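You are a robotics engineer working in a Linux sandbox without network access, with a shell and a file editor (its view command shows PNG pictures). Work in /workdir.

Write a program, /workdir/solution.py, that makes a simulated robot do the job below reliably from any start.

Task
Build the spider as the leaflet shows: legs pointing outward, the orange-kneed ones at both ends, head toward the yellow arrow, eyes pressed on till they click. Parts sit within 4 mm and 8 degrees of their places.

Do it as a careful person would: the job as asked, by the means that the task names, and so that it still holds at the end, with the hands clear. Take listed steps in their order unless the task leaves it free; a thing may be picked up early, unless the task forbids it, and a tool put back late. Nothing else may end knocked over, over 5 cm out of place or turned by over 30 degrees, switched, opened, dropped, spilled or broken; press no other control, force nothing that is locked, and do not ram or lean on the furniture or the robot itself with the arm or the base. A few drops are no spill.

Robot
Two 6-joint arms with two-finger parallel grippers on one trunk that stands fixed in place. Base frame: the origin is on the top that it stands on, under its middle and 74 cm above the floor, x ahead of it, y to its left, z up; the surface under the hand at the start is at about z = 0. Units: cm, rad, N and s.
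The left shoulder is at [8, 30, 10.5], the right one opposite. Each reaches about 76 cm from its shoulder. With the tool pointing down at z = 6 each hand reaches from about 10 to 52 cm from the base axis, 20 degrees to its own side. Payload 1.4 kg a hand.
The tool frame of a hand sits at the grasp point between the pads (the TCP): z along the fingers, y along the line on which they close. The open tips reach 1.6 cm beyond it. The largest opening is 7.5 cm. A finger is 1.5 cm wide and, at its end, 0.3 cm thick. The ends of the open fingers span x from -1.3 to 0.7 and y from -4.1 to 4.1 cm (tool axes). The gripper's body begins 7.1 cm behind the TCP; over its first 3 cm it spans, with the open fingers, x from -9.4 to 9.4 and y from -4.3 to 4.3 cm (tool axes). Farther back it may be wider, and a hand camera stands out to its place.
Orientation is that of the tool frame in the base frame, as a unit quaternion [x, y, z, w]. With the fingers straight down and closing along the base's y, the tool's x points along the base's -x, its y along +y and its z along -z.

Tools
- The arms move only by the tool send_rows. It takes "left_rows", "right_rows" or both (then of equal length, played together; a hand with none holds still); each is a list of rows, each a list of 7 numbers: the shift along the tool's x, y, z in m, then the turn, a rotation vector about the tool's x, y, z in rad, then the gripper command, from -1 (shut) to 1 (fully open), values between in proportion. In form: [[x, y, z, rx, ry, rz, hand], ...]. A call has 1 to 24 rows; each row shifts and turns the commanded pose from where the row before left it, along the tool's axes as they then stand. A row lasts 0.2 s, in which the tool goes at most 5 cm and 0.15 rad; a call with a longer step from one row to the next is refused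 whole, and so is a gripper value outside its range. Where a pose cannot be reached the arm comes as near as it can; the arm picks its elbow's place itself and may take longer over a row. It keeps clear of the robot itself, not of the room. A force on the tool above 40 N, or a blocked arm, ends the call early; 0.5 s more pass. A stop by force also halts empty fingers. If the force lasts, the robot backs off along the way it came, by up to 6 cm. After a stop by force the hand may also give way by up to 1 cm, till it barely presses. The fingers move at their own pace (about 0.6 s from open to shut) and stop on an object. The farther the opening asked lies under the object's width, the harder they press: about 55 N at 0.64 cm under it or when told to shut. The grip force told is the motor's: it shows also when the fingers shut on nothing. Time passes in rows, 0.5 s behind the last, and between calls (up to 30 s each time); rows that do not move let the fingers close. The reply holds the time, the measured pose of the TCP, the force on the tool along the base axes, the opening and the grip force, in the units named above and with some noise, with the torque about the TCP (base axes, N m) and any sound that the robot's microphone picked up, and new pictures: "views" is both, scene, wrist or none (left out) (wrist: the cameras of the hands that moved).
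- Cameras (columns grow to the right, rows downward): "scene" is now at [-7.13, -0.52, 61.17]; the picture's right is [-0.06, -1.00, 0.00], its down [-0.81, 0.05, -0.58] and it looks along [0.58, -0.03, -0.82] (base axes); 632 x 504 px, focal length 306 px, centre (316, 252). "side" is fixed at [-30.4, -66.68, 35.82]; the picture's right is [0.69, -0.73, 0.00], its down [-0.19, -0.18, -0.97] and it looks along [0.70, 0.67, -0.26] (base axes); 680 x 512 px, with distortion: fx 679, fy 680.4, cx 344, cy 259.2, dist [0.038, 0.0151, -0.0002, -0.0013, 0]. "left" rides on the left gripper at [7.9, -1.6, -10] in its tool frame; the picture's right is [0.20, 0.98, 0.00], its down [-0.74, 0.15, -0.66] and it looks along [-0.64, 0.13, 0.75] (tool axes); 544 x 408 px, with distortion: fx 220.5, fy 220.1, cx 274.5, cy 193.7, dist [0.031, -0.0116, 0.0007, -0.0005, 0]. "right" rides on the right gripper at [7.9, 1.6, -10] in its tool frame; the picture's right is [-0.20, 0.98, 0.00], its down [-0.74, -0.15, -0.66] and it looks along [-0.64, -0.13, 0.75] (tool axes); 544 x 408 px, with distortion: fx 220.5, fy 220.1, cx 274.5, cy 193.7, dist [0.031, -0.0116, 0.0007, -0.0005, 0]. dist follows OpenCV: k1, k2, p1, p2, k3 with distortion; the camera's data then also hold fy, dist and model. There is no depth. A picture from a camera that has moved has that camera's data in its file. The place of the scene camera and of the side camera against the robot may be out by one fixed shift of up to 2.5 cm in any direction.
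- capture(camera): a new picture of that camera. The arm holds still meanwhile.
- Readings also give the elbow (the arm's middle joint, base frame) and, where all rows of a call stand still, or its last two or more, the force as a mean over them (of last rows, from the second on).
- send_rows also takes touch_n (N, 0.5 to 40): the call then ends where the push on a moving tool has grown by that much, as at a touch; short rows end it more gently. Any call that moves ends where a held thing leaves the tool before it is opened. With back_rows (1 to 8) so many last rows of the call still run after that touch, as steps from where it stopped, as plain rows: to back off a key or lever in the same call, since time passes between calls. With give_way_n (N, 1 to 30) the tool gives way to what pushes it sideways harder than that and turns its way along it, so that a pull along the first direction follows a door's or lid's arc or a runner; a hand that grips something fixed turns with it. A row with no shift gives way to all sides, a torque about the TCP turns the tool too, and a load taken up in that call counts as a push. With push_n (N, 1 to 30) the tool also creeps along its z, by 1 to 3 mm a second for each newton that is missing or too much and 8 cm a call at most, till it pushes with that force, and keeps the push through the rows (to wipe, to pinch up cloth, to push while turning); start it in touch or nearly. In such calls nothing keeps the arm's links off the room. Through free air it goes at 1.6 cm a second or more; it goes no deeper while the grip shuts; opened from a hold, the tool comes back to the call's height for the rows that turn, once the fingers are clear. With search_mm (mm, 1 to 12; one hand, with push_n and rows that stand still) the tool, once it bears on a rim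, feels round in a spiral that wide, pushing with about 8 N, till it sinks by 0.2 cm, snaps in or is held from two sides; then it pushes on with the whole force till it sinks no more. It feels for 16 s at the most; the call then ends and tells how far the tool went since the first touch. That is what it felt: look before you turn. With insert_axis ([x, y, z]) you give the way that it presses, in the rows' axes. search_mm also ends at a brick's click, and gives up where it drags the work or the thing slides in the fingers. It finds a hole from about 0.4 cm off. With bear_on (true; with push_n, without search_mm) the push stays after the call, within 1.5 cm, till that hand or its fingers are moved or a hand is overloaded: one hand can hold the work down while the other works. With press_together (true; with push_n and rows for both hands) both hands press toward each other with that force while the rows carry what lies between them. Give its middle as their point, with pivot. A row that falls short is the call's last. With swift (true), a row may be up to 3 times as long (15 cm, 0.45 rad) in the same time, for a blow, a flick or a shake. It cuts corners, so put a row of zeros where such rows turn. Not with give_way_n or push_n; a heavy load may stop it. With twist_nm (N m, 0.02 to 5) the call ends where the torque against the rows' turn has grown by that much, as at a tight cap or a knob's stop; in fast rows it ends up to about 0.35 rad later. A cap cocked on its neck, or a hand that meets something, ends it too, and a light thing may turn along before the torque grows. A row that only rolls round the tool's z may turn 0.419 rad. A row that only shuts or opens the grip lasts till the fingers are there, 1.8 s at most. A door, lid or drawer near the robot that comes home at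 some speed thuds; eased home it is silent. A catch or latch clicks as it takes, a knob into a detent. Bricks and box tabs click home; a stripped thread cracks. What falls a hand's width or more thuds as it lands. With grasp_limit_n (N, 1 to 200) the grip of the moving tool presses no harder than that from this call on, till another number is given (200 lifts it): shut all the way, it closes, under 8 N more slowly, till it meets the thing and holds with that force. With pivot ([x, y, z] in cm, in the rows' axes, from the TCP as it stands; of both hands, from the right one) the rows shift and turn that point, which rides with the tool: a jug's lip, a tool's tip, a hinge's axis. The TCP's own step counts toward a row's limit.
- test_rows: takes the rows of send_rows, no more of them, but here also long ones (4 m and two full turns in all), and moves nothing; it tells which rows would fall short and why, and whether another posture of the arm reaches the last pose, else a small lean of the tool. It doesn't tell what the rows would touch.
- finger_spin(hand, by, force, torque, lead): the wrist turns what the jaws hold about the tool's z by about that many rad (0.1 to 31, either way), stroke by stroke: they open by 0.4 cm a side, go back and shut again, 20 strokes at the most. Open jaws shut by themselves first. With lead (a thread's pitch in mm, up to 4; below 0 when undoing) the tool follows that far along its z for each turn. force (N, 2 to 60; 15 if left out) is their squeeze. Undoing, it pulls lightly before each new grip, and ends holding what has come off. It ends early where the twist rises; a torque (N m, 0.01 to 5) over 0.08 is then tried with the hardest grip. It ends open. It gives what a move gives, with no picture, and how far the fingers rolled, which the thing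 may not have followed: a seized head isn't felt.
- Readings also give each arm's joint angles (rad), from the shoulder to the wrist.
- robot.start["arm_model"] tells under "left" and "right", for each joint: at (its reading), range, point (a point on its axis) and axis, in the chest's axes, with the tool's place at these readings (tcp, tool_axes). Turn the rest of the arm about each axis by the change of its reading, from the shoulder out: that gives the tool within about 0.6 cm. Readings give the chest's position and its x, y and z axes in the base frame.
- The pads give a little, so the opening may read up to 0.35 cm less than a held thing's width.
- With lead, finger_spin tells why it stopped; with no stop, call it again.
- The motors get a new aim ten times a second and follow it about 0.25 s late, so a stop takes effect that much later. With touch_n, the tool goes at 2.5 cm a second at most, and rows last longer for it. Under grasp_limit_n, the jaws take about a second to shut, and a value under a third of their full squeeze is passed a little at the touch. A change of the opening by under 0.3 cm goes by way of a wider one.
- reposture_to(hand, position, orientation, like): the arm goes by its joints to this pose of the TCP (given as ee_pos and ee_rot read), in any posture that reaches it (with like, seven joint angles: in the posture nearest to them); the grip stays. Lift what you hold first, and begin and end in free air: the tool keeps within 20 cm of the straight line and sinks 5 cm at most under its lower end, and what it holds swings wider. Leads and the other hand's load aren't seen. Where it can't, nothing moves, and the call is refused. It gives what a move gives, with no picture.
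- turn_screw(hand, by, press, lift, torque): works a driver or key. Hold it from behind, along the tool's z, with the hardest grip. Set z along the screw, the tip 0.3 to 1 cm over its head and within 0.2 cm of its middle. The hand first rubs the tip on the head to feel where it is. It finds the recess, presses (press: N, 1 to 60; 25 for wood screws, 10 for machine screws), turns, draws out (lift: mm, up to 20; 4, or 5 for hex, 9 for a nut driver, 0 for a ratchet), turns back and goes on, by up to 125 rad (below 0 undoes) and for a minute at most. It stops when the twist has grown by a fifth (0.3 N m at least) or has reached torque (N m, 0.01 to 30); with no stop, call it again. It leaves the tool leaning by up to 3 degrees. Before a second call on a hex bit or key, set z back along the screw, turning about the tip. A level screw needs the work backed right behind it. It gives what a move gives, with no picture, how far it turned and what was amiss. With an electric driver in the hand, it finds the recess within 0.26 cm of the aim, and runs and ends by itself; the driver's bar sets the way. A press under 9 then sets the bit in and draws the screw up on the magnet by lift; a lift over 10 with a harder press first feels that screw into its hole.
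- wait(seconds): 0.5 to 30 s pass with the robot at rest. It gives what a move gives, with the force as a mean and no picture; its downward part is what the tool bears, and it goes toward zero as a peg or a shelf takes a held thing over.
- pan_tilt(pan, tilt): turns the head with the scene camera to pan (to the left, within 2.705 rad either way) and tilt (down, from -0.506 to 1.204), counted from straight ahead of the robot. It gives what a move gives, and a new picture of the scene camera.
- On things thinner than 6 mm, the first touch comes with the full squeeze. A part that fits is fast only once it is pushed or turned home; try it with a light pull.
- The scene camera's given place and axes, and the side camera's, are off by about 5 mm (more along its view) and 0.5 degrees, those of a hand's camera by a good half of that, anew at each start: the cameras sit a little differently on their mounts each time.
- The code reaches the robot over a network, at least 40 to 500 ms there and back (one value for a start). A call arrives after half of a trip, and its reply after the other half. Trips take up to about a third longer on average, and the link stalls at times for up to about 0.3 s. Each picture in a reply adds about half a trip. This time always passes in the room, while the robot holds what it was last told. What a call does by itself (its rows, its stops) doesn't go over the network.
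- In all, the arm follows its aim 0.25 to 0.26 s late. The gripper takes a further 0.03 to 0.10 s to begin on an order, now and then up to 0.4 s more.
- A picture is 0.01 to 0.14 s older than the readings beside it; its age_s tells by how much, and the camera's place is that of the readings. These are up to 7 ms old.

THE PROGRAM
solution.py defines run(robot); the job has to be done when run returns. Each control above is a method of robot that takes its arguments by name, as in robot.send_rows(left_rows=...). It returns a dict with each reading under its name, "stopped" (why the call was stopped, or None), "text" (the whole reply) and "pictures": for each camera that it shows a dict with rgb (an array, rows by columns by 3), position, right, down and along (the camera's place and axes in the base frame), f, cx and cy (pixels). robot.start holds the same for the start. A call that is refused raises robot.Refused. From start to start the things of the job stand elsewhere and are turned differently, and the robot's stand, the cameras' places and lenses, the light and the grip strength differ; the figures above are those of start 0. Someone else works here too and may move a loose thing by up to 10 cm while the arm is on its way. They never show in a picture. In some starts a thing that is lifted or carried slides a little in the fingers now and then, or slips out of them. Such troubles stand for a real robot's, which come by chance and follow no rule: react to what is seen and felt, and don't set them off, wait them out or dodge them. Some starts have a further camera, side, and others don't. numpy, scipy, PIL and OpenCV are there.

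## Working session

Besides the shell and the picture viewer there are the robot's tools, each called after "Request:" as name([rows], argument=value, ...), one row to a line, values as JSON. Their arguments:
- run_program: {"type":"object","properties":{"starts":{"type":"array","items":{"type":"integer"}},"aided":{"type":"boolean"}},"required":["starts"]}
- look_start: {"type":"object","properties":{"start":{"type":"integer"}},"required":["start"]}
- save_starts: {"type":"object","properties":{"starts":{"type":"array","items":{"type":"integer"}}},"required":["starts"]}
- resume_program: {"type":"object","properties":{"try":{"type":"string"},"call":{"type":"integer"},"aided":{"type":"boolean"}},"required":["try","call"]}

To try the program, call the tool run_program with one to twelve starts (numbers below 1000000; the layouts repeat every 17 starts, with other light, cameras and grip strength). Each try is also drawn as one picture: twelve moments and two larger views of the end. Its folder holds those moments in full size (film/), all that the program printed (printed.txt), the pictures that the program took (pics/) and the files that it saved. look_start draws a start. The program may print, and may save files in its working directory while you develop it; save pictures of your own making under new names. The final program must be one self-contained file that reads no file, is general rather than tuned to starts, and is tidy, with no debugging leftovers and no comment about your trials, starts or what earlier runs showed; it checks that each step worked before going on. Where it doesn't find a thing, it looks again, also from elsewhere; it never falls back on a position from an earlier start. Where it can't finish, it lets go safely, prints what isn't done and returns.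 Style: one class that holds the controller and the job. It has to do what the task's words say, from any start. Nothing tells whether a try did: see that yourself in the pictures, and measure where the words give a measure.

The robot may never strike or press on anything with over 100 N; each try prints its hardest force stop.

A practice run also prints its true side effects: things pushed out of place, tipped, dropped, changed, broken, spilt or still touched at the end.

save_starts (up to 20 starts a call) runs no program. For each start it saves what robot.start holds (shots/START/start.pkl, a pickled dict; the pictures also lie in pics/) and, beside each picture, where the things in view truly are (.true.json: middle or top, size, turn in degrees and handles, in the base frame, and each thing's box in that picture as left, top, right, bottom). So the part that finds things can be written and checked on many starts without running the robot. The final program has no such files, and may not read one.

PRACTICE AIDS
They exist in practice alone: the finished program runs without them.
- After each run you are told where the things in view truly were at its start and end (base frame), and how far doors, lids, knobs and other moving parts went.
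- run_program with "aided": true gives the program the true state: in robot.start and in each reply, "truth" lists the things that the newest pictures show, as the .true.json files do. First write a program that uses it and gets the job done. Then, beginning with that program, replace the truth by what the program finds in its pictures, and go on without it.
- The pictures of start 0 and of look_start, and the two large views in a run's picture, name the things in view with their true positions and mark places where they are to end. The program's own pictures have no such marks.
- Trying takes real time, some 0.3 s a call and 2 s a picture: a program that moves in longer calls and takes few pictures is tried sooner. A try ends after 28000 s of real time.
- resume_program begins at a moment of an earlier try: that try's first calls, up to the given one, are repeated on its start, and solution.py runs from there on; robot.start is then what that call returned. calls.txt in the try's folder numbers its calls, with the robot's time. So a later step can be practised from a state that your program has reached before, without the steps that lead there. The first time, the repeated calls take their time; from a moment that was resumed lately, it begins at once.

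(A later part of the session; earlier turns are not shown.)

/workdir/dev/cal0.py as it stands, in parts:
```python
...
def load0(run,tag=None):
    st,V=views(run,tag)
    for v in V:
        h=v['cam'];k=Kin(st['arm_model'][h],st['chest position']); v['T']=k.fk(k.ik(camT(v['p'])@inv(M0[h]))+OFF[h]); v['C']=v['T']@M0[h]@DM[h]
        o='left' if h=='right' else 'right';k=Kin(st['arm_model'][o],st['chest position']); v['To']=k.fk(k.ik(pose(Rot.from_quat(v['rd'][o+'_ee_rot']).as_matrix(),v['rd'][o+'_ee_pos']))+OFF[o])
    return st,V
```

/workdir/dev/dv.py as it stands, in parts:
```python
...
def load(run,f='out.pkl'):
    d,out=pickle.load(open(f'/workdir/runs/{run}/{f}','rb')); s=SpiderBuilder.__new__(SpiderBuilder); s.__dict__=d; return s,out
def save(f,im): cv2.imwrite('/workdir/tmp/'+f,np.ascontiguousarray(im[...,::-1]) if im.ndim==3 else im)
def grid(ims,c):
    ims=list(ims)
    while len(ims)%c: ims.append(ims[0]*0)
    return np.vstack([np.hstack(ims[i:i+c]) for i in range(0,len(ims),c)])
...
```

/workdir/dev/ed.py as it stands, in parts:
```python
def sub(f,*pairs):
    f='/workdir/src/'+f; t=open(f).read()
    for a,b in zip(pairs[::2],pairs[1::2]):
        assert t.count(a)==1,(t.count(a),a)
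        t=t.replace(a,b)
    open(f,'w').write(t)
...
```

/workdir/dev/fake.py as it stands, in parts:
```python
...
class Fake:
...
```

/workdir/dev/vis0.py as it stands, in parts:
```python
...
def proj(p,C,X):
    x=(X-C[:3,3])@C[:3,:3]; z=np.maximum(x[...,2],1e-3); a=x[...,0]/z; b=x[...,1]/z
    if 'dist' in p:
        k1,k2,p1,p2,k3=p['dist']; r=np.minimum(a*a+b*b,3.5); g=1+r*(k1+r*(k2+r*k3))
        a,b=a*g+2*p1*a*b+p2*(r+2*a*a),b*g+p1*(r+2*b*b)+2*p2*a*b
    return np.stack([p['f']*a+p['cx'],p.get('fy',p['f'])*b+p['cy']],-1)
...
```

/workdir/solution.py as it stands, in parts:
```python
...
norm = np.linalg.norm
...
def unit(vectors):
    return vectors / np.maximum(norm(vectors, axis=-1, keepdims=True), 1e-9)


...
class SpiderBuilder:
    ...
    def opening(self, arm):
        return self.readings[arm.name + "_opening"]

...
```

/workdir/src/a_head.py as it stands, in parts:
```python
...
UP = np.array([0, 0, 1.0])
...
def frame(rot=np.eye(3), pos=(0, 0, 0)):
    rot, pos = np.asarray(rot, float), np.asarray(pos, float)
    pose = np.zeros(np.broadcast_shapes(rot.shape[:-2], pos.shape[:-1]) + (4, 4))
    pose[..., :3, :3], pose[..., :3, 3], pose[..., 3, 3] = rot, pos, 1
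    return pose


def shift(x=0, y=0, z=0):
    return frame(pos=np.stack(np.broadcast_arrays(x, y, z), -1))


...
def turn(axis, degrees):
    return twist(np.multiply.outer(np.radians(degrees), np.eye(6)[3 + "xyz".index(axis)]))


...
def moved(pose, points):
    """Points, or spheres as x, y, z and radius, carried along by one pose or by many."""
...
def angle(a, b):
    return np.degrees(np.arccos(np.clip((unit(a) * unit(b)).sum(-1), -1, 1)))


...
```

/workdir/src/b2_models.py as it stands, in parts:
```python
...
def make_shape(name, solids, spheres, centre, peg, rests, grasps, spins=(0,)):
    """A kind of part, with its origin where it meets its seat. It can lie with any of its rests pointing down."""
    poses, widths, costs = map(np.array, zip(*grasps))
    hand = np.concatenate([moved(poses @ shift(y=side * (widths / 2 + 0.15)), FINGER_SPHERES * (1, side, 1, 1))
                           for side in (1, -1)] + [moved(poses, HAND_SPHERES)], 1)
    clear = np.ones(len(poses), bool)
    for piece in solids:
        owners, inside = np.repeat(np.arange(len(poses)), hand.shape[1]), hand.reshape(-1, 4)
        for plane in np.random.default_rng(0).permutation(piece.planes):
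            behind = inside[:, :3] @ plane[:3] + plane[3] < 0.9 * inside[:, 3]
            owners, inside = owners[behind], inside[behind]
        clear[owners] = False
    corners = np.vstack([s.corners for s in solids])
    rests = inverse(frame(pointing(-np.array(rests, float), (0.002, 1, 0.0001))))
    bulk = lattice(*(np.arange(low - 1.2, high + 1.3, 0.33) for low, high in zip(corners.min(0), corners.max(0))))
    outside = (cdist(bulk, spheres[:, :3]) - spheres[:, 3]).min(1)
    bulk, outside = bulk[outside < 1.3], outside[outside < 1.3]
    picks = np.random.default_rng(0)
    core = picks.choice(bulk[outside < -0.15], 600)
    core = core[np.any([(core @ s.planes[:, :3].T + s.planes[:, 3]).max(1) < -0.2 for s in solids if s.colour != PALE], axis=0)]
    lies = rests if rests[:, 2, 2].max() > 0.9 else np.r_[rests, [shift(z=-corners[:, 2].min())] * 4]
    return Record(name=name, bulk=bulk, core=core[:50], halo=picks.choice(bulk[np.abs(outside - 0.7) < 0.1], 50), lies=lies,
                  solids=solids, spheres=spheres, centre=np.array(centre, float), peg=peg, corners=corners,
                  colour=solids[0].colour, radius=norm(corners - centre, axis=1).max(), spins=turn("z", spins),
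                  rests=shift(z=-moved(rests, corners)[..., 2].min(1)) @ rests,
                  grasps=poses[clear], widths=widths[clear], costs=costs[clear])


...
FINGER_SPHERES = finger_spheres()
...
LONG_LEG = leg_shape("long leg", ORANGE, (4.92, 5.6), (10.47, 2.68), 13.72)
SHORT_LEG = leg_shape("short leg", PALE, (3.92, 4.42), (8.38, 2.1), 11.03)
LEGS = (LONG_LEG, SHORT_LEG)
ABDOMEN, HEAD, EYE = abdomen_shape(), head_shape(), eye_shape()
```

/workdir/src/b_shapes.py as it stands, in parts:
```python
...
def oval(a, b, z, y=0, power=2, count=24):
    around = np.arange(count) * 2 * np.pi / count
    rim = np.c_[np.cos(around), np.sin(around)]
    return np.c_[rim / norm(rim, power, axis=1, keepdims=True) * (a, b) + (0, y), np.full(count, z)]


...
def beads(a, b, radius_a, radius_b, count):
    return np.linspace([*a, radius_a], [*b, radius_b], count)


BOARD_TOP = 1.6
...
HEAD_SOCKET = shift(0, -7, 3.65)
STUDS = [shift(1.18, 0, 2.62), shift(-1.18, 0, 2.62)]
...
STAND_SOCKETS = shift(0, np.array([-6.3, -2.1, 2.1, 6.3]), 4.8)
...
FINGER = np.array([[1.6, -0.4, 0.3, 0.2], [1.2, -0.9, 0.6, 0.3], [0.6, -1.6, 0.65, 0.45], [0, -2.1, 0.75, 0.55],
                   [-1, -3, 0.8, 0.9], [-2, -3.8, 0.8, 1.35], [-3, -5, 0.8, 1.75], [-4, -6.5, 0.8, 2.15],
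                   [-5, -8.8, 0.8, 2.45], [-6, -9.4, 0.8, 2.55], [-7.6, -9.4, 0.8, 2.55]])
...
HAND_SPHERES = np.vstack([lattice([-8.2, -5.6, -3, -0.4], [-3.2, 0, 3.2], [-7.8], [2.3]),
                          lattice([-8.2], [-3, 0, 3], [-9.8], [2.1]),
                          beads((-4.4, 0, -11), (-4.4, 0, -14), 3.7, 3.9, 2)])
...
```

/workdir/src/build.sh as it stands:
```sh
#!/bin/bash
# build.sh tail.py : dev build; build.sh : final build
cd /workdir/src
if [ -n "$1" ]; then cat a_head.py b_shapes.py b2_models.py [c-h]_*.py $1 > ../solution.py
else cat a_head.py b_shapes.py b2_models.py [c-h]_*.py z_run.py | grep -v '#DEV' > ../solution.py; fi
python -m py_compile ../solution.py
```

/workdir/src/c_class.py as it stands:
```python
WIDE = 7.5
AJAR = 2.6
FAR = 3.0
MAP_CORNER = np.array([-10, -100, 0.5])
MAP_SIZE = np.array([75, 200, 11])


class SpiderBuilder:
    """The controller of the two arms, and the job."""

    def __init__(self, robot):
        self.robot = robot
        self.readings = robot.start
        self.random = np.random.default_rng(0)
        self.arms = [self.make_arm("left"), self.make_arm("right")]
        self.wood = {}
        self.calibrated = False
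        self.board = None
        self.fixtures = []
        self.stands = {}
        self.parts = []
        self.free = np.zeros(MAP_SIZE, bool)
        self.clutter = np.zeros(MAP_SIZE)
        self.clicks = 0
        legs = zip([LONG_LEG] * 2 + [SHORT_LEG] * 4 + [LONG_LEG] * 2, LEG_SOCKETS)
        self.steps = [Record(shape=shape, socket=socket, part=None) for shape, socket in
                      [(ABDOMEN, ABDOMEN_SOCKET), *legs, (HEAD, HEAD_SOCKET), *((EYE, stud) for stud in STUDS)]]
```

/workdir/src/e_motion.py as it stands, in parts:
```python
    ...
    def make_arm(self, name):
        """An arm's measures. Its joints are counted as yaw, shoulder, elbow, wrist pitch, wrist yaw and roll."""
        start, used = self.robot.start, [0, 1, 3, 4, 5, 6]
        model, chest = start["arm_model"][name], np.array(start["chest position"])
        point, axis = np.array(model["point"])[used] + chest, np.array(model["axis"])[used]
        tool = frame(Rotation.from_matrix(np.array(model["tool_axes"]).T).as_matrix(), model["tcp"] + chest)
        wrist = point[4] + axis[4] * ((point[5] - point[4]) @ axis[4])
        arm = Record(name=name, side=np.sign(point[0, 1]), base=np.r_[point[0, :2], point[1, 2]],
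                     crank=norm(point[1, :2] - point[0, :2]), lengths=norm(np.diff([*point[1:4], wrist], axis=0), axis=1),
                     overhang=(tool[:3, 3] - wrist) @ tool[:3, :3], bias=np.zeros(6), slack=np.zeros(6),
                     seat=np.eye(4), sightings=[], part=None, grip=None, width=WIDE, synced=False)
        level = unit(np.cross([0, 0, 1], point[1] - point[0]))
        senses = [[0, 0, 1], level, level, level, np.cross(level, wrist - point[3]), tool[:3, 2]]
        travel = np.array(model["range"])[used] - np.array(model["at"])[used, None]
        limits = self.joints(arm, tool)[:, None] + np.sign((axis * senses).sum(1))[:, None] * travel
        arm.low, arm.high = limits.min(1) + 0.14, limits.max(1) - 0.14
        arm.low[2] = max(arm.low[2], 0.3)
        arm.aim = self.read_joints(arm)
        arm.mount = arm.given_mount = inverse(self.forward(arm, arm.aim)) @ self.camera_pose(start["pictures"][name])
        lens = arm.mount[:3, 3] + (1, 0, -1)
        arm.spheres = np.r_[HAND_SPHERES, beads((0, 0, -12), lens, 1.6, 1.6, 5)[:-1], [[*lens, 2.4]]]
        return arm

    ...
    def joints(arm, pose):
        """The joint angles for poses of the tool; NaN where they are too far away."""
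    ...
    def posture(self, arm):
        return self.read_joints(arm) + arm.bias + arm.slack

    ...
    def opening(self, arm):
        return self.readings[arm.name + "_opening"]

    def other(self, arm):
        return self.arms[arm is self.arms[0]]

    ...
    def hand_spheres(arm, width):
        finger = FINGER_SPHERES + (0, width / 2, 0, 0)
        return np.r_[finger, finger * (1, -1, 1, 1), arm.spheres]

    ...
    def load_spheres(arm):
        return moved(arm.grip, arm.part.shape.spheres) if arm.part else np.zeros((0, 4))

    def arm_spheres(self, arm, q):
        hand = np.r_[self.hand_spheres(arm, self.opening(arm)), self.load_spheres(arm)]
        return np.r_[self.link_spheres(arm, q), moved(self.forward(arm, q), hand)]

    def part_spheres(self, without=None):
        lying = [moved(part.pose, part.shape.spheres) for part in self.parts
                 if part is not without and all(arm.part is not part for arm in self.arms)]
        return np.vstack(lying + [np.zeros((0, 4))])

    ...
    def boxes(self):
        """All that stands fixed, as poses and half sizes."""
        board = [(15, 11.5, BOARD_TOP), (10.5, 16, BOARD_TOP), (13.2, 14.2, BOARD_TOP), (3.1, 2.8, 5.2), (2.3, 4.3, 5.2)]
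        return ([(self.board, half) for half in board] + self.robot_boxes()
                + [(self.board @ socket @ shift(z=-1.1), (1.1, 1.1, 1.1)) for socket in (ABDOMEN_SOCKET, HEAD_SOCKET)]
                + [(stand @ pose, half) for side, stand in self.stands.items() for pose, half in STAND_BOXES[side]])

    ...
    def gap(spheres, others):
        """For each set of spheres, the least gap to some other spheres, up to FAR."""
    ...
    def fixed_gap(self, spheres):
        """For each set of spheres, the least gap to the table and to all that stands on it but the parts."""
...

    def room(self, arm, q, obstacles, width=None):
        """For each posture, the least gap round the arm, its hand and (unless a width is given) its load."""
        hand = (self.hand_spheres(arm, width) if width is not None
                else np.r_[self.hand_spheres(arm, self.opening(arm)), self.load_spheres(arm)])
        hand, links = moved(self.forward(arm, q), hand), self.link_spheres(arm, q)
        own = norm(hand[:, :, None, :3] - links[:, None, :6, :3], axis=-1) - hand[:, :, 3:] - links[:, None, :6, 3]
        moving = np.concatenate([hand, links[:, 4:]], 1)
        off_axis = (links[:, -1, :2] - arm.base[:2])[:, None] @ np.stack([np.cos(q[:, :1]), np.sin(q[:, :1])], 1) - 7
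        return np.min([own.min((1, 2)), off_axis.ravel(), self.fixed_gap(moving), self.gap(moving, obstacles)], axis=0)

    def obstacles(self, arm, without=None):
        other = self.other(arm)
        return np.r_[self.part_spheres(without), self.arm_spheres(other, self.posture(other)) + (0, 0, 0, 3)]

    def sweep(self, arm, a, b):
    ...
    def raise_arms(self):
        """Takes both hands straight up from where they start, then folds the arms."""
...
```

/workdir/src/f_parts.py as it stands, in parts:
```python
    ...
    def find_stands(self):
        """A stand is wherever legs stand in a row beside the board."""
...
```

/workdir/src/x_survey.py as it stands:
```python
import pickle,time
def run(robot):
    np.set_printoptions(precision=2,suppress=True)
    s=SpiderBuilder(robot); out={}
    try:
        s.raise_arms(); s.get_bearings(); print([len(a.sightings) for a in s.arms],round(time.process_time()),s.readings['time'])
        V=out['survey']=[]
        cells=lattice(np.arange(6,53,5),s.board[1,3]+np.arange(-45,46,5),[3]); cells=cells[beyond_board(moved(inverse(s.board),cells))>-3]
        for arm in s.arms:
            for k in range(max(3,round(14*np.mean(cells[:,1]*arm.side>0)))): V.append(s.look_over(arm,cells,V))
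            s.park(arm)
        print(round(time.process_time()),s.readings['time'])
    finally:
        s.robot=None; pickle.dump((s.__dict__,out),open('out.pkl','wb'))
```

```bash
cd /workdir/dev; cat > ../src/g_plan.py <<'EOF'
    # ---------------------------------------------------------------------------- planning

    def holds(self, part, pose, spare, among=True, grips=None):
        """For each arm and grasp, how awkward it is to take or leave a part in a pose with the fingers so much
        wider than the part; infinite where it can't be done."""
        grips = grips or part.shape
        tools = pose @ grips.grasps
        stages = np.stack([tools, tools @ shift(z=-BACK / 2), tools @ shift(z=-BACK), shift(z=LIFT) @ tools])
        costs = np.full((2, len(tools)), np.inf)
        for arm, cost, wanted in zip(self.arms, costs, np.broadcast_to(among, costs.shape)):
            rows = np.flatnonzero(wanted & (tools[:, 2, 2] < 0.05))
            q = self.joints(arm, stages[:, rows])
            leeway = np.minimum(self.leeway(arm, q), 1.1 - np.nan_to_num(np.abs(q - q[0]).max(-1))).min(0)
            room, obstacles = np.where(leeway > 0.02, FAR, -1), self.obstacles(arm, part)
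            for width in np.unique(grips.widths):
                hand = self.hand_spheres(arm, min(width + spare, WIDE))
                hand[:, 3] += np.clip(-0.08 * hand[:, 2], 0, 0.5)
                for stage in q:
                    left = (room > 0) & (grips.widths[rows] == width)
                    if left.any():
                        room[left] = np.minimum(room[left], self.room(arm, stage[left], obstacles, hand))
            fits, rows = room > 0, rows[room > 0]
            cost[rows] = (grips.costs[rows] + 4 * np.exp(-room[fits] / 0.4) + 5 * np.exp(-leeway[fits] / 0.15)
                          + 3 * (1 + tools[rows, 2, 2]))
        return costs

    def stops(self, part, goal, count):
        """Poses in which a part can be put down on the way to its goal: on bare, level places and in the stands."""
        shape = part.shape
        places = (part.pose + goal)[:2, 3] / 2 + self.random.normal(size=(1500, 2)) * 12
        poses = shift(*places.T) @ turn("z", self.random.uniform(0, 360, 1500)) @ self.random.choice(shape.rests, 1500)
        spread = moved(poses, shape.spheres[:, :3])[:, :, None] + oval(1, 1, 0, count=6) * (shape.spheres[:, 3].max() + 1.5)
        ground = np.zeros(spread.shape[:-1])
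        for pose, half in self.boxes():
            over = (np.abs((spread - pose[:3, 3]) @ pose[:3, :2]) < half[:2]).all(-1)
            ground = np.maximum(ground, over * (pose[2, 3] + half[2]))
        low, high = ground.min((1, 2)), ground.max((1, 2))
        poses = (shift(z=high) @ poses)[(low == high) & (high <= BOARD_TOP)]
        spheres = moved(poses, shape.spheres)
        poses = poses[(self.gap(spheres, self.part_spheres(part)) > 2) & (self.fixed_gap(spheres + (0, 0, 2, 0)) > 1.5)]
        sockets = [stand @ socket @ half_turn for stand in self.stands.values() for socket in STAND_SOCKETS
                   for half_turn in turn("z", [0, 180]) if shape in LEGS]
        return ([Record(pose=pose, socket=False) for pose in poses[:count]]
                + [Record(pose=pose, socket=True) for pose in sockets
                   if self.gap(moved(pose, shape.spheres), self.part_spheres(part)) > 1])

    def route(self, part, goal, takes, detours):
        """The first move of the easiest way to the goal, by way of at most some stops where the part is taken anew."""
        stops = [Record(pose=goal @ spin, socket=True) for spin in part.shape.spins]
        ends = len(stops)
        stops += self.stops(part, goal, detours) if detours else []
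        holds = np.array([self.holds(part, stop.pose, SPARE if number >= ends else LET_GO, np.isfinite(takes) | (detours > 0))
                          for number, stop in enumerate(stops)])
        rest = np.where(np.arange(len(stops)) < ends, 0, np.inf)
        for _ in range(5):
            onward = holds + rest[:, None, None]
            rest[ends:] = REGRASP + (holds + onward.min(0)).min((1, 2))[ends:]
        total = takes + onward
        stop, arm, grasp = np.unravel_index(total.argmin(), total.shape)
        return Record(cost=total.min(), part=part, arm=self.arms[arm], grasp=part.shape.grasps[grasp],
                      width=part.shape.widths[grasp], stop=stops[stop], last=stop < ends)

    def plan(self, parts, goal):
        """The easiest move that brings one of some parts nearer to a goal."""
        takes = [self.holds(part, part.pose, SPARE) for part in parts]
        for detours, good in ((0, 2 * REGRASP), (50, 5 * REGRASP), (150, np.inf)):
            move = min((self.route(part, goal, take, detours) for part, take in zip(parts, takes)), key=lambda move: move.cost)
            if move.cost < good:
                return move
        raise RuntimeError(f"no hand can bring the {parts[0].shape.name} to its place")

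EOF
python - <<'EOF'
from ed import *
sub('c_class.py','FAR = 3.0\n','FAR = 3.0\nSPARE = 1.4\nLET_GO = 0.8\nBACK = 5.0\nLIFT = 3.5\nREGRASP = 12\n')
sub('e_motion.py','''    def room(self, arm, q, obstacles, width=None):
        """For each posture, the least gap round the arm, its hand and (unless a width is given) its load."""
        hand = (self.hand_spheres(arm, width) if width is not None
                else np.r_[self.hand_spheres(arm, self.opening(arm)), self.load_spheres(arm)])
''','''    def room(self, arm, q, obstacles, hand=None):
        """For each posture, the least gap round the arm and its hand as it is now, or as some spheres give it."""
        if hand is None:
            hand = np.r_[self.hand_spheres(arm, self.opening(arm)), self.load_spheres(arm)]
''','''        return np.r_[self.part_spheres(without), self.arm_spheres(other, self.posture(other)) + (0, 0, 0, 3)]
''','''        taken = [self.arm_spheres(other, q) + (0, 0, 0, 3) for q in (self.posture(other), *other.claimed)]
        return np.vstack([self.part_spheres(without), *taken])
''','sightings=[], part=None','sightings=[], claimed=[], part=None')
sub('b2_models.py','''    hand = np.concatenate([moved(poses @ shift(y=side * (widths / 2 + 0.15)), FINGER_SPHERES * (1, side, 1, 1))
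                           for side in (1, -1)] + [moved(poses, HAND_SPHERES)], 1)
''','''    hand = np.concatenate([moved(poses @ shift(0, side * (widths / 2 + spare), -back), FINGER_SPHERES * (1, side, 1, 1))
                           for side in (1, -1) for spare, back in ((0.15, 0), (0.5, 2))] + [moved(poses, HAND_SPHERES)], 1)
''')
EOF
cat > p1.py <<'EOF'
# offline plan check from truth
from dv import *
import json
SH={'long spider leg':LONG_LEG,'short spider leg':SHORT_LEG,'spider abdomen':ABDOMEN,'spider head':HEAD,'spider eye':EYE}
def truth(n):
    T={}
    import glob
    for f in glob.glob(f'/workdir/shots/{n}/pics/*.true.json'):
        for t in json.load(open(f))['things']: T[(t['name'],tuple(t['centre']))]=t
    return list(T.values())
def world(n):
    from fake import Fake
    f=Fake(n); s=SpiderBuilder(f); s.raise_arms(); s.clutter+=9
    for t in truth(n):
        if t['name']=='web board': s.board=shift(*t['centre'][:2])@turn('z',t['yaw'])
        if t['name'] in SH:
            sh=SH[t['name']]; R=np.eye(4)
            if t['tilt']>20: R=sh.rests[np.argmin(abs(angle(sh.rests[:,:3,2],UP)-t['tilt']))].copy(); R[:3,3]=0
            s.parts.append(Record(shape=sh,studied=False,pose=frame(pos=t['centre'])@turn('z',t['yaw'])@R@frame(pos=-(sh.corners.min(0)+sh.corners.max(0))/2)))
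    s.find_stands(); return s
if __name__=='__main__':
  for n in map(int,sys.argv[1:]):
    s=world(n); out=[]; t0=time.time()
    for st in s.steps:
        for k in range(5):
            goal=(s.steps[9].part.pose if st.shape is EYE and s.steps[9].part else s.board@HEAD_SOCKET if st.shape is EYE else s.board)@st.socket
            P=[p for p in s.parts if p.shape is st.shape and all(x.part is not p for x in s.steps)]
            if not P: out.append('--'); break
            try: m=s.plan(P,goal)
            except RuntimeError as e: out.append('FAIL '+st.shape.name); break
            out.append('%s%s%.0f(%.0f>%.0f)%s'%(st.shape.name[0],m.arm.name[0].upper(),m.cost,angle((m.part.pose@m.grasp)[:3,2],-UP),angle((m.stop.pose@m.grasp)[:3,2],-UP),'' if m.last else '..'))
            m.part.pose=m.stop.pose
            if m.last: st.part=m.part; break
    print(n,' '.join(out),'%.0fs'%(time.time()-t0),flush=True)
EOF
../src/build.sh x_survey.py; time python -c "
from dv import *
print([len(x.grasps) for x in (*LEGS,ABDOMEN,HEAD,EYE)])"; (python p1.py 0 1 2 3 4 5 6 7 8 > /tmp/a.txt 2>&1 & python p1.py 9 10 11 12 13 14 15 16 > /tmp/b.txt 2>&1; wait); cat /tmp/a.txt /tmp/b.txt
```

```text
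[1720, 1572, 570, 312, 336]
0 aR8(33>33) lL2(30>30) lR2(30>30) sL3(30>30) sR2(30>30) sL4(32>32) sR4(30>30) lL5(32>32) lR4(32>32) hL48(15>46).. FAIL head eL6(30>30) eR6(30>30) 11s
1 aR20(0>0).. aR3(30>30) lL2(30>30) lR2(30>30) sL3(30>30) sR2(30>30) sL4(30>30) sR4(32>32) lL5(32>32) lR5(32>32) FAIL head eL6(30>30) eL24(0>0).. eR6(30>30) 14s
2 aR15(15>15).. aL2(33>33) lL2(30>30) lR2(30>30) sL3(30>30) sR2(30>30) sL4(32>32) sR5(30>30) lL6(32>32) lR5(18>18) FAIL head eL6(30>30) eR6(30>30) 12s
3 aR22(0>0).. aR2(21>21) lL2(30>30) lR2(30>30) sL2(30>30) sR2(30>30) sL4(32>32) sR4(30>30) lL4(18>18) lR4(32>32) FAIL head eL6(30>30) FAIL eye 21s
4 aR15(15>15).. aL2(30>30) lL2(30>30) lR2(30>30) sL2(30>30) sR2(30>30) sL4(32>32) sR4(30>30) lL5(18>18) lR4(32>32) hL61(0>11).. hL44(41>31).. hL26(1>1).. hR8(16>45) eL24(0>0).. eL6(30>30) FAIL eye 28s
5 aR3(30>30) lL2(30>30) lR2(30>30) sL2(30>30) sR2(30>30) sL4(32>32) sR4(32>32) lL5(18>18) lR5(18>18) FAIL head eL6(30>30) eR6(30>30) 10s
6 aR3(21>21) lL2(30>30) lR3(30>30) sL3(30>30) sR2(30>30) sL5(30>30) sR4(30>30) lL5(18>18) lR4(32>32) hL59(15>46).. hL41(1>27).. hL25(12>14).. hR9(16>45) eL6(30>30) eL24(15>15).. eR6(30>30) 15s
7 aR5(21>21) lL2(30>30) lR2(30>30) sL2(30>30) sR2(30>30) sL4(32>32) sR5(30>30) lL5(32>32) lR5(18>18) FAIL head eL6(30>30) FAIL eye 18s
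8 aR18(0>0).. aR2(30>30) lL2(30>30) lR2(30>30) sL2(30>30) sR2(30>30) sL4(30>30) sR4(32>32) lL4(32>32) lR5(32>32) hL33(45>16).. hL11(16>45) eL6(30>30) FAIL eye 20s
9 aL4(15>15) lL3(30>30) lL2(30>30) sL5(32>32) sL3(30>30) sL22(45>45).. sL8(26>26) sL19(45>45).. sL4(19>19) lL22(26>26).. lL3(30>30) lL24(46>46).. lL7(11>11) FAIL head eL10(0>0) FAIL eye 50s
10 aR19(0>0).. aL1(30>30) lL2(30>30) lR2(30>30) sL3(30>30) sR2(30>30) sL4(32>32) sR5(30>30) lL5(32>32) lR5(32>32) FAIL head eL7(30>30) eL28(45>45).. eR6(30>30) 21s
11 aR2(21>21) lR6(32>32) lL6(32>32) sR3(30>30) sL3(30>30) sR3(30>30) sL3(30>30) lR4(30>30) lL4(30>30) FAIL head eL24(15>15).. eR6(30>30) eL7(30>30) 11s
12 FAIL abdomen lL1(30>30) lR2(30>30) sL3(30>30) sR2(30>30) sL4(30>30) sR5(30>30) lL5(32>32) lR5(32>32) hL45(15>25).. hL26(41>31).. hL10(16>45) eL6(30>30) eR7(30>30) 12s
13 aR1(30>30) lL2(30>30) lR2(30>30) sL3(30>30) sR2(30>30) sL4(30>30) sR4(30>30) lL4(18>18) lR4(32>32) FAIL head eL6(30>30) eL24(0>0).. eR6(30>30) 12s
14 aR5(15>15) lR6(32>32) lL7(32>32) sR3(30>30) sL5(45>45) sR3(30>30) sL3(30>30) lR4(30>30) lL4(30>30) FAIL head eL24(15>15).. eR6(30>30) eL26(15>15).. eL8(30>30) 16s
15 aR17(15>15).. aL2(33>33) lL2(30>30) lR2(30>30) sL2(30>30) sR2(30>30) sL4(32>32) sR5(30>30) lL5(18>18) lR5(18>18) FAIL head eL6(30>30) FAIL eye 21s
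16 aL18(30>30).. aR1(30>30) lL2(30>30) lR2(30>30) sL3(30>30) sR2(30>30) sL4(30>30) sR4(30>30) lL4(32>32) lR5(18>18) hL45(0>11).. hL40(41>31).. hR23(1>1).. hL7(16>45) eL7(30>30) FAIL eye 24s
real	0m1.318s
user	0m2.056s
sys	0m0.162s
```

```bash
cd /workdir/dev; cat > p2.py <<'EOF'
from p1 import *
s=world(int(sys.argv[1])); eye=sys.argv[2]=='e'
s.parts=[Record(shape=st.shape,pose=s.board@st.socket) for st in s.steps[:9+eye]]
goal=s.board@HEAD_SOCKET
if eye: goal=goal@STUDS[0]
rows=[]
for z,lo,hi,th in np.stack([np.interp(np.arange(-7.6,1.61,.4),FINGER[::-1,0],c[::-1]) for c in FINGER.T],-1):
    rows.append(beads((lo+th/2,th/2,z),(hi-th/2,th/2,z),th/2,th/2,8))
F=np.vstack(rows)
yaws=np.arange(-180,180,10); pit=np.arange(-70,71,10)
print('     '+''.join('%4d'%y for y in yaws))
for p in pit:
    line=''
    for y in yaws:
        ac=turn('z',y)[:3,0]; w=1.62 if eye else 2*(HEAD.solids[0].corners@ac).max()
        T=goal@shift(z=.8 if eye else 1.8)@turn('z',y-90)@turn('x',180)@turn('y',p)@shift(.15,0,-1.0)
        best=-9;n=' '
        for arm in s.arms:
            q=s.joints(arm,np.array([T,shift(z=2.5)@T]))
            f=F+(0,w/2+.25,0,0); H=moved(T,np.r_[f,f*(1,-1,1,1),arm.spheres]); 
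            g=s.gap(H,np.vstack([moved(p.pose,p.shape.spheres) for p in s.parts[:9]])); g=min(g,s.fixed_gap(H))
            ok=s.leeway(arm,q).min()>0
            if ok: n=arm.name[0] if n==' ' else 'b'
            best=max(best,g)
        line+='   .' if best<0 else '%3d%s'%(best*10,n)
    print('%4d '%p+line)
EOF
python p2.py 0 h; python p2.py 0 e
```

```text
     -180-170-160-150-140-130-120-110-100 -90 -80 -70 -60 -50 -40 -30 -20 -10   0  10  20  30  40  50  60  70  80  90 100 110 120 130 140 150 160 170
 -70    .   .   .   .   .   .   .   .   .   .   .   .   .   .   .   .   .   .   .   .   .   .   .   .   .   .   .   .   .   .   .   .   .   .   .   .
 -60    .   .   .   .   .   .   .   .   .   .   .   .   .   .   .   .   .   .  3b   .   .   .   .   .   .   .   .   .   .   .   .   .   .   .   .   .
 -50    .   .   .   .   .   .   .   .   .   .   .   .   .   .   .   .   .   .   .   .   .   .   .   .   .   .   .   .   .   .   .   .   .   .   .   .
 -40    .   .   .   .   .   .   .   .   .   .   .   .   .   .   .   .   .   .   .   .   .   .   .   .   .   .   .   .   .   .   .   .   .   .   .   .
 -30    .   .   .   .   .   .   .   .   .   .   .   .   .   .   .   .   .   .   .   .   .   .   .   .   .   .   .   .   .   .   .   .   .   .   .   .
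 -20    .   .   .   .   .   .   .   .   .  0l   .   .   .   .   .   .   .   .   .   .   .   .   .   .   .   .   .  0r   .   .   .   .   .   .   .   .
 -10    .   .   .   .   .   .   .   .   .   .   .   .   .   .   .   .   .   .   .   .   .   .   .   .   .   .   .   .   .   .   .   .   .   .   .   .
   0    .   .   .   .   .   .   .   .   .   .   .   .   .   .   .   .   .   .   .   .   .   .   .   .   .   .   .   .   .   .   .   .   .   .   .   .
  10    .   .   .   .   .   .   .   .   .   .   .   .   .   .   .   .   .   .   .   .   .   .   .   .   .   .   .   .   .   .   .   .   .   .   .   .
  20   1r   .   .   .   .   .   .   .   .   .   .   .   .   .   .   .   .   .   .   .   .   .   .   .   .   .   .   .   .   .   .   .   .   .   .   .
  30   6r   .   .   .   .   .   .   .   .   .   .   .   .   .   .   .   .   .   .   .   .   .   .   .   .   .   .   .   .   .   .   .   .   .   .   .
  40  11r  2l   .   .   .   .   .   .   .   .   .   .   .   .   .   .   .   .   .   .   .   .   .   .   .   .   .   .   .   .   .   .   .   .   .  2r
  50   9r  6l   .   .   .   .   .   .   .   .   .   .   .   .   .   .   .   .   .   .   .   .   .   .   .   .   .   .   .   .   .   .   .   .   .  6r
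  60    .   .   .   .   .   .   .   .   .   .   .   .   .   .   .   .   .   .   .   .   .   .   .   .   .   .   .   .   .   .   .   .   .   .   .   .
  70    .   .   .   .   .   .   .   .   .   .   .   .   .   .   .   .   .   .   .   .   .   .   .   .   .   .   .   .   .   .   .   .   .   .   .   .
     -180-170-160-150-140-130-120-110-100 -90 -80 -70 -60 -50 -40 -30 -20 -10   0  10  20  30  40  50  60  70  80  90 100 110 120 130 140 150 160 170
 -70    .   .   .   .   .   .   .   .   .   .   .   .   .   .   .  2l  3l  3b  3b  3b  2b   .   .   .   .   .   .   .   .   .   .   .   .   .   .   .
 -60    .   .   .   .   .   .   .   .   .   .   .   .   .   .   .  8l 12b  9b  7b  4b  0b   .   .   .   .   .   .   .   .   .   .   .   .   .   .   .
 -50    .   .   .   .   .   .   .   .   .   .   .   .   .   .  4l 10l  8b  6b  4b  2b   .   .   .   .   .   .   .   .   .   .   .   .   .   .   .   .
 -40    .   .   .   .   .   .   .  1l  2l  1l  3l  0l   .  0l  4l  5l  3b  2b  2b  0b   .   .   .   .   .   .   .   .   .   .   .   .   .   .   .   .
 -30    .   .   .  0    .   .   .  0l  1l  3l  4l  6l  5l  2l  1l   .   .   .  0b   .   .   .   .   .   .   .   .   .   .   .   .   .   .   .   .   .
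 -20    .   .   .   .   .   .   .   .   .   .  0l  0l   .   .   .   .   .   .   .   .   .   .   .   .   .   .   .   .  0r  3r   .   .   .   .   .   .
 -10    .   .   .   .   .   .   .   .   .   .   .   .   .   .   .   .   .   .   .   .   .   .   .   .   .   .  0r  1r  3r  5r  4r  3r  0r   .   .   .
   0    .   .   .   .   .   .   .   .   .   .   .   .   .   .   .   .   .   .   .   .   .   .   .   .   .   .   .  4    .   .   .  2r  7r  4r  1r   .
  10   0    .   .   .   .   .   .   .   .   .   .   .   .   .   .   .   .   .   .   .   .  0l   .   .   .   .   .   .   .   .   .   .  6r  9r  6r  3r
  20   4r  0l   .   .   .   .   .   .   .   .   .   .   .   .   .   .   .   .   .   .   .   .   .   .   .   .   .   .   .   .   .   .  5  11r 11r  8r
  30   8r  4l   .   .   .   .   .   .   .   .   .   .   .   .   .   .   .   .   .   .   .   .   .   .   .   .   .   .   .   .   .   .  3  11r 13r 11r
  40  11r  7l  1l   .   .   .   .   .   .   .   .   .   .   .   .   .   .   .   .   .   .   .   .   .   .   .   .   .   .   .   .   .   .  9  14r 12r
  50  11r  9l  2l   .   .   .   .   .   .   .   .   .   .   .   .   .   .   .   .   .   .   .   .   .   .   .   .   .   .   .   .   .   .  4  14r 12r
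  60   8r  7l  4l   .   .   .   .   .   .   .   .   .   .   .   .   .   .   .   .   .   .   .   .   .   .   .   .   .   .   .   .   .   .  0   7r  7r
  70    .   .   .   .   .   .   .   .   .   .   .   .   .   .   .   .   .   .   .   .   .   .   .   .   .   .   .   .   .   .   .   .   .   .   .   .
```

```bash
cd /workdir/dev; cat ../src/x_collect.py | head -30; cat vis0.py; cat cal0.py; ls ../runs/006_start0 ../tmp | head -80
```

```text
    def raise_arms(self):
        for arm in self.arms:
            self.slide(arm, shift(z=3) @ self.tool(arm) @ turn("y", -8), pace=2, rest=0)
            self.slide(arm, shift(x=-3, z=9) @ self.tool(arm) @ turn("y", -25), pace=3, rest=0)
            self.follow(arm, [self.rest(arm)])
            self.sync(arm)

    def look_at(self, arm, target, distances, earlier=(), variety=1.0):
        q, cameras = self.viewpoints(arm, target, distances, 12000)
        cost = self.sweep(arm, q, self.posture(arm)) / 100
        if variety==1:
            cost += 9*(angle(cameras[:, :3, 3] - target,np.array([0,0,1.]))>42)
            if arm.sightings: cost -= 1.5*np.minimum(cdist(q,[r for r,_ in arm.sightings]).min(1),1.1)
        for view in earlier:
            cost += variety * np.exp(-(angle(cameras[:, :3, 3] - target, view.pose[:3, 3] - target) / 30) ** 2)
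        order = np.argsort(cost); obstacles = self.obstacles(arm)
        for first in range(0, len(q), 50):
            batch = q[order[first:first + 50]]
            free = batch[self.room(arm, batch, obstacles) > 1.6]
            if len(free):
                self.travel(arm, free[0])
                return self.look(arm)
        raise RuntimeError("no view")

import pickle,time
def run(robot):
    np.set_printoptions(precision=2,suppress=True)
    s=SpiderBuilder(robot); out={}
    try:
        s.raise_arms(); s.find_board(); print('board',untwist(s.board),time.process_time())
from lib0 import *
import cv2
def proj(p,C,X):
    x=(X-C[:3,3])@C[:3,:3]; z=np.maximum(x[...,2],1e-3); a=x[...,0]/z; b=x[...,1]/z
    if 'dist' in p:
        k1,k2,p1,p2,k3=p['dist']; r=np.minimum(a*a+b*b,3.5); g=1+r*(k1+r*(k2+r*k3))
        a,b=a*g+2*p1*a*b+p2*(r+2*a*a),b*g+p1*(r+2*b*b)+2*p2*a*b
    return np.stack([p['f']*a+p['cx'],p.get('fy',p['f'])*b+p['cy']],-1)
def ortho(p,C,B,z,ext=18,res=20):
    g=np.arange(-ext*res,ext*res+1)/res; X=np.stack([*np.meshgrid(g,-g),np.full((len(g),)*2,z)],-1)@B[:3,:3].T+B[:3,3]
    uv=proj(p,C,X).astype('f4'); return cv2.remap(p['rgb'],uv[...,0],uv[...,1],cv2.INTER_CUBIC)
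def views(path,tag=None):
    L=pickle.load(open(path+'/log.pkl','rb')); out=[]
    for n,kw,o in L:
        if 'left_ee_pos' in o: last=o
        if n=='capture' and (tag is None or kw['tag']==tag): out.append(dict(cam=kw['camera'],p=o['pictures'][kw['camera']],rd=last,cmd=kw['cmd'],truth=o.get('truth'),tag=kw['tag']))
    return L[0][2],out
def save(f,im): cv2.imwrite('/workdir/tmp/'+f,np.ascontiguousarray(im[...,::-1]) if im.ndim==3 else im)
def grid(ims,c):
    ims=list(ims)
    while len(ims)%c: ims.append(ims[0]*0)
    return np.vstack([np.hstack(ims[i:i+c]) for i in range(0,len(ims),c)])
from vis0 import *
from scipy.optimize import least_squares
OFF={'left':np.radians([-0.09,0.15,0.18,0.73,-0.93,-0.77]),'right':np.radians([1.12,0.16,0.08,-0.83,2.03,-2.08])}
M0={'left':np.array([[0.2023, -0.7382, -0.6436, 7.8457], [0.9793, 0.1522, 0.1332, -1.5972], [-0.0004, -0.6572, 0.7537, -10.045], [0.0, 0.0, 0.0, 1.0]]),'right':np.array([[-0.2035, -0.7381, -0.6433, 7.9009], [0.9791, -0.1529, -0.1343, 1.6048], [0.0008, -0.6571, 0.7538, -10.1214], [0.0, 0.0, 0.0, 1.0]])}
DM={'left':dpose(np.r_[-0.03,0.1,-0.43,np.radians([-0.1,0.06,0.06])]),'right':dpose(np.r_[-0.21,-0.01,-0.24,np.radians([-0.15,0.24,0.22])])}
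def load0(run,tag=None):
    st,V=views(run,tag)
    for v in V:
        h=v['cam'];k=Kin(st['arm_model'][h],st['chest position']); v['T']=k.fk(k.ik(camT(v['p'])@inv(M0[h]))+OFF[h]); v['C']=v['T']@M0[h]@DM[h]
        o='left' if h=='right' else 'right';k=Kin(st['arm_model'][o],st['chest position']); v['To']=k.fk(k.ik(pose(Rot.from_quat(v['rd'][o+'_ee_rot']).as_matrix(),v['rd'][o+'_ee_pos']))+OFF[o])
    return st,V
../runs/006_start0:
calls.txt
film
film.png
log.pkl
pics
printed.txt
solution.py

../tmp:
a.png
b.png
m0.png
m1.png
m2.png
```

```bash
cd /workdir/dev; cat > f1.py <<'EOF'
from cal0 import *
import sys; sys.path.insert(0,'/workdir')
import solution as S
st,V=load0('/workdir/runs/006_start0')
V=[v for v in V if v['tag'] in('hand','fingers')]
ims=[];info=[]
for i,v in enumerate(V):
    C=inv(v['To'])@v['C']; c=np.array([-3,0,-4.]); z=c-C[:3,3]; d=np.linalg.norm(z); z/=d
    o='left' if v['cam']=='right' else 'right'
    info.append((i,round(d),z.round(2).tolist(),v['rd'][o+'_opening']))
    a=S.unit(np.cross([0,0,1.],z)); b=np.cross(z,a); g=np.linspace(-8,8,400); X=c+g[None,:,None]*a+g[:,None,None]*b
    uv=proj(v['p'],C,X).astype('f4'); im=cv2.remap(v['p']['rgb'],uv[...,0],uv[...,1],cv2.INTER_CUBIC); im=np.clip(330*(im/255.)**.55,0,255).astype('u1')
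    for side in(1,-1):
        for k in range(4):
            P=np.array([[r[1+k%2],side*(v['rd'][o+'_opening']/2+r[3]*(k//2)),r[0]] for r in S.FINGER])-C[:3,3]
            p=((P@np.c_[a,b])/(P@z)[:,None]*d/8+1)/2*399
            for q in p: cv2.circle(im,tuple(int(t) for t in q),1,(255,0,0) if k//2 else (0,255,0),-1)
    cv2.putText(im,str(info[-1]),(3,12),0,.4,(0,0,255),1); ims.append(im)
Z=np.array([x[2] for x in info]); pick=[int(np.argmax(Z@d)) for d in([0,1,0],[1,0,0],[-1,0,0],[.7,.7,0],[.7,0,-.7],[-.7,-.7,0])]
save('a.png',grid([ims[i] for i in pick],3))
EOF
python f1.py
```

```text
(no output)
```

View /workdir/tmp/a.png

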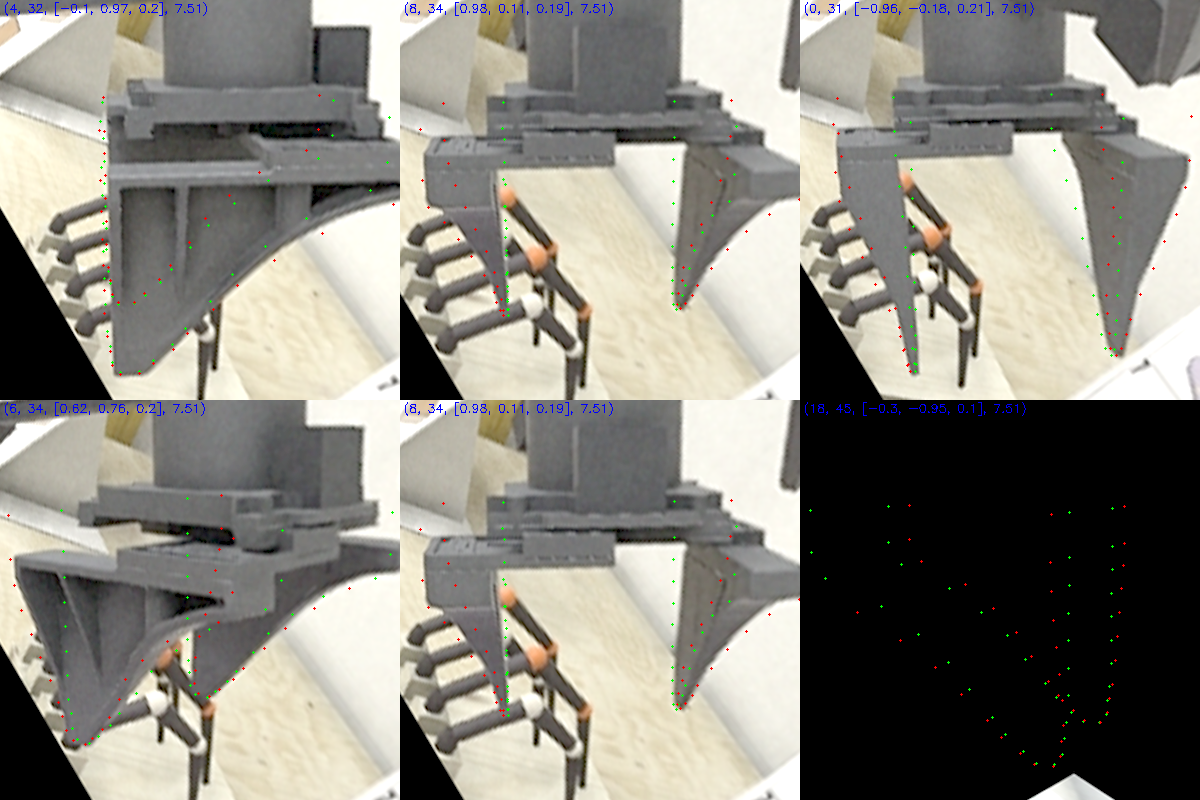

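```bash
cd /workdir/dev; cat > p3.py <<'EOF'
from p1 import *
s=world(0)
s.parts=[Record(shape=st.shape,pose=s.board@st.socket) for st in s.steps[:9]]
rows=[]
for z,lo,hi,th in np.stack([np.interp(np.arange(-7.6,1.61,.3),FINGER[::-1,0],c[::-1]) for c in FINGER.T],-1):
    rows+=[beads((lo,y,z),(hi,y,z),0,0,14) for y in(0,th/2,th)]
F=np.vstack(rows)
L=LONG_LEG; hip,knee,ank=(0,0,.92),(4.92,0,5.6),(10.47,0,2.68)
LS=np.r_[beads(hip,knee,.61,.61,30),[[*knee,.77]],beads(knee,ank,.62,.5,30),L.spheres[-8:]]
O=np.vstack([moved(p.pose,LS if p.shape is L else p.shape.spheres) for p in s.parts])
W=[world(n) for n in range(17)]
for y0,pits in((0,range(-65,-39,5)),(180,range(20,56,5)),(90,range(-35,-9,5)),(70,range(-40,-9,10)),(110,range(-30,1,10))):
  for p in pits:
    line=''
    for cx,cz,hz in((-.15,.7,1.9),(-.5,.9,1.9),(-1,.3,1.9),(-.2,1.25,2.1),(.25,.6,2.1)):
        w=2*(HEAD.solids[0].corners@turn('z',y0)[:3,0]).max()
        G=HEAD_SOCKET@shift(z=hz)@turn('z',y0-90)@turn('x',180)@turn('y',p)@shift(-cx,0,-cz); T=s.board@G
        f=F+(0,w/2+.2,0,0); H=moved(np.array([T,shift(z=1)@T,shift(z=2)@T]),np.r_[f,f*(1,-1,1,1),s.arms[0].spheres])
        line+='  %s|%3d'%(' '.join('%3d'%(10*g) for g in s.gap(H,O)),10*s.fixed_gap(H[0]))
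    lee=[max(np.degrees(w.leeway(a,w.joints(a,np.array([w.board@G,shift(z=2.5)@w.board@G]))).min()) for a in w.arms) for w in W]
    print('%4d %4d'%(y0,p),line,' lee',*['%.0f'%x for x in lee])
EOF
python p3.py
```

```text
   0  -65     5   4   4|  0    7   7   6| -2    5   5   4| -9    8   7   7|  3    2   2   2|  5  lee 21 21 24 20 21 22 23 24 23 2 22 -57 22 20 -57 24 22
   0  -60     1   1   3| 12    4   4   4| 10    2   1   2|  3    5   5   5| 17    0   1   1| 17  lee 26 26 28 25 26 27 28 28 27 7 26 -57 27 25 -57 28 26
   0  -55    -1   0   2| 18    0   1   3| 17   -2   0   0| 15    1   3   5| 21   -1   0   0| 17  lee 31 31 33 30 31 32 33 33 32 11 31 -57 32 30 -57 33 31
   0  -50    -3   0   1| 17   -2   0   2| 17   -4  -2   0| 15    0   1   4| 21   -2   0   0| 17  lee 36 36 38 35 36 37 38 38 37 16 36 -57 37 35 -57 38 36
   0  -45    -4  -2   0| 17   -3  -1   1| 17   -5  -3   0| 15   -1   0   3| 21   -4  -1   0| 16  lee 41 41 43 40 41 42 43 43 42 21 41 -57 42 40 -57 42 41
   0  -40    -5  -2   0| 17   -4  -2   0| 17   -7  -4  -1| 15   -3   0   2| 21   -5  -2  -1| 16  lee 39 39 41 37 38 38 41 41 40 25 38 -57 38 37 -57 40 39
 180   20    -1  -1  -1| 18   -3  -4  -1| 16   -4  -5  -3|  9    0  -1   0| 21    0   1   0| 18  lee 3 -3 -9 3 -2 -6 0 -6 1 -41 -7 -57 -3 3 -57 -10 1
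 180   25     0   1   0| 18    0  -1   0| 16   -4  -5  -3|  9    2   1   1| 21    2   3   2| 17  lee 4 -2 -8 5 0 -4 2 -5 3 -40 -6 -57 -2 4 -57 -9 2
 180   30     3   3   2| 18    1   2   0| 17   -2  -3  -2|  9    4   4   3| 22    5   5   4| 17  lee 5 -0 -7 6 1 -3 3 -4 4 -39 -5 -57 -0 6 -57 -8 4
 180   35     5   5   4| 18    4   4   2| 17    0   0  -2|  9    7   6   5| 22    7   6   6| 17  lee 7 1 -7 8 3 -2 4 -3 6 -39 -4 -57 1 7 -57 -7 5
 180   40     7   7   6| 18    6   6   4| 17    2   1   0| 10    9   8   7| 22    9   8   7| 17  lee 8 1 -7 9 4 -2 5 -2 7 -38 -3 -57 2 9 -57 -7 6
 180   45    10   9   7| 17    9   8   5| 18    4   3   0| 11   11  10   7| 21   11  10   9| 17  lee 9 2 -7 10 5 -1 5 -2 8 -38 -3 -57 2 10 -57 -7 7
 180   50    12  10   7| 13   11   9   5| 16    7   4  -1| 12   13  12   8| 20   13  12  10| 12  lee 10 2 -7 11 5 -1 6 -2 8 -39 -4 -57 2 11 -57 -7 8
 180   55    14  12   7|  4   13  10   5|  7    9   4  -1|  6   15  13   8| 11   15  13   9|  4  lee 10 1 -9 12 5 -2 6 -3 9 -40 -4 -57 2 12 -57 -9 8
  90  -35   -12  -2   5|  1  -12  -3   1|  1  -19  -9  -3|  0   -5   0   5|  3   -8   1   7|  2  lee 45 41 39 45 43 41 44 39 40 19 41 30 40 45 20 39 41
  90  -30    -7   1   6|  1   -8  -1   3|  1  -16  -6  -1|  0   -2   2   7|  3   -3   3   7|  2  lee 39 36 34 39 38 36 38 34 35 19 35 25 35 39 15 34 36
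  90  -25    -2   3   7|  1   -4   0   4|  1  -11  -4   0|  0    0   3   9|  3    0   2   6|  2  lee 33 31 29 33 32 31 32 29 30 18 30 20 29 33 10 29 30
  90  -20     0   4   8|  1   -2   1   5|  1   -5  -3   0|  0    1   5  10|  3   -2   1   5|  2  lee 27 26 24 28 27 25 25 24 25 18 24 15 24 28 5 24 25
  90  -15    -2   2   6|  1    0   2   6|  2   -5  -2   0|  0    2   6  10|  4   -4   0   4|  2  lee 21 21 19 22 21 20 19 19 20 17 19 10 18 22 -0 18 20
  90  -10    -4   0   5|  2    0   3   7|  2   -4  -1   1|  1    0   5  10|  4   -5  -1   3|  2  lee 14 16 14 16 16 15 13 14 15 16 13 5 13 16 -7 13 15
  70  -40    -7  -4  -4|  0   -6  -5  -4|  1  -12  -5  -5|  0   -4  -5  -3|  4   -6  -4   1|  0  lee 44 40 45 40 41 43 47 45 43 35 46 13 48 40 -2 47 42
  70  -30    -5  -5  -1|  0   -5  -5  -4|  1   -9  -5  -4|  0   -5  -5   0|  4   -5  -1   3|  0  lee 44 43 42 44 44 43 43 42 42 30 42 10 42 44 -3 42 43
  70  -20    -5  -3   1|  0   -4  -4  -1|  1   -5  -5  -4|  0   -5  -2   2|  4   -3   0   5|  0  lee 30 30 29 31 30 30 29 29 29 24 29 6 28 31 -6 28 30
  70  -10    -4   0   2|  0   -4  -2   0|  2   -4  -5  -4|  0   -2   0   4|  4   -5   0   3|  0  lee 16 18 15 18 17 16 14 16 17 18 15 2 14 17 -10 15 17
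 110  -30    -3   0   3|  0   -3   1   4| -1   -9  -2   1| -4    0   3   7|  1   -4  -1   1|  2  lee 29 25 22 30 28 25 28 22 23 7 24 35 23 29 28 22 24
 110  -20    -5  -2   1|  0   -3   0   4|  0   -4   0   3| -4   -1   1   6|  2   -4  -4   0|  1  lee 21 19 17 22 21 19 19 17 18 10 18 22 17 22 14 17 19
 110  -10    -5  -4  -1|  0   -4  -2   2|  0   -5  -4   1| -3   -4  -1   3|  3   -5  -5  -3|  1  lee 12 14 11 14 14 12 11 11 12 12 11 7 10 14 -5 10 13
 110    0    -4  -5  -4|  0   -5  -5  -1|  0   -5  -5  -1| -3   -5  -5   0|  4   -5  -5  -5|  1  lee 3 7 5 6 6 5 1 5 6 13 4 -1 3 6 -4 3 6
```

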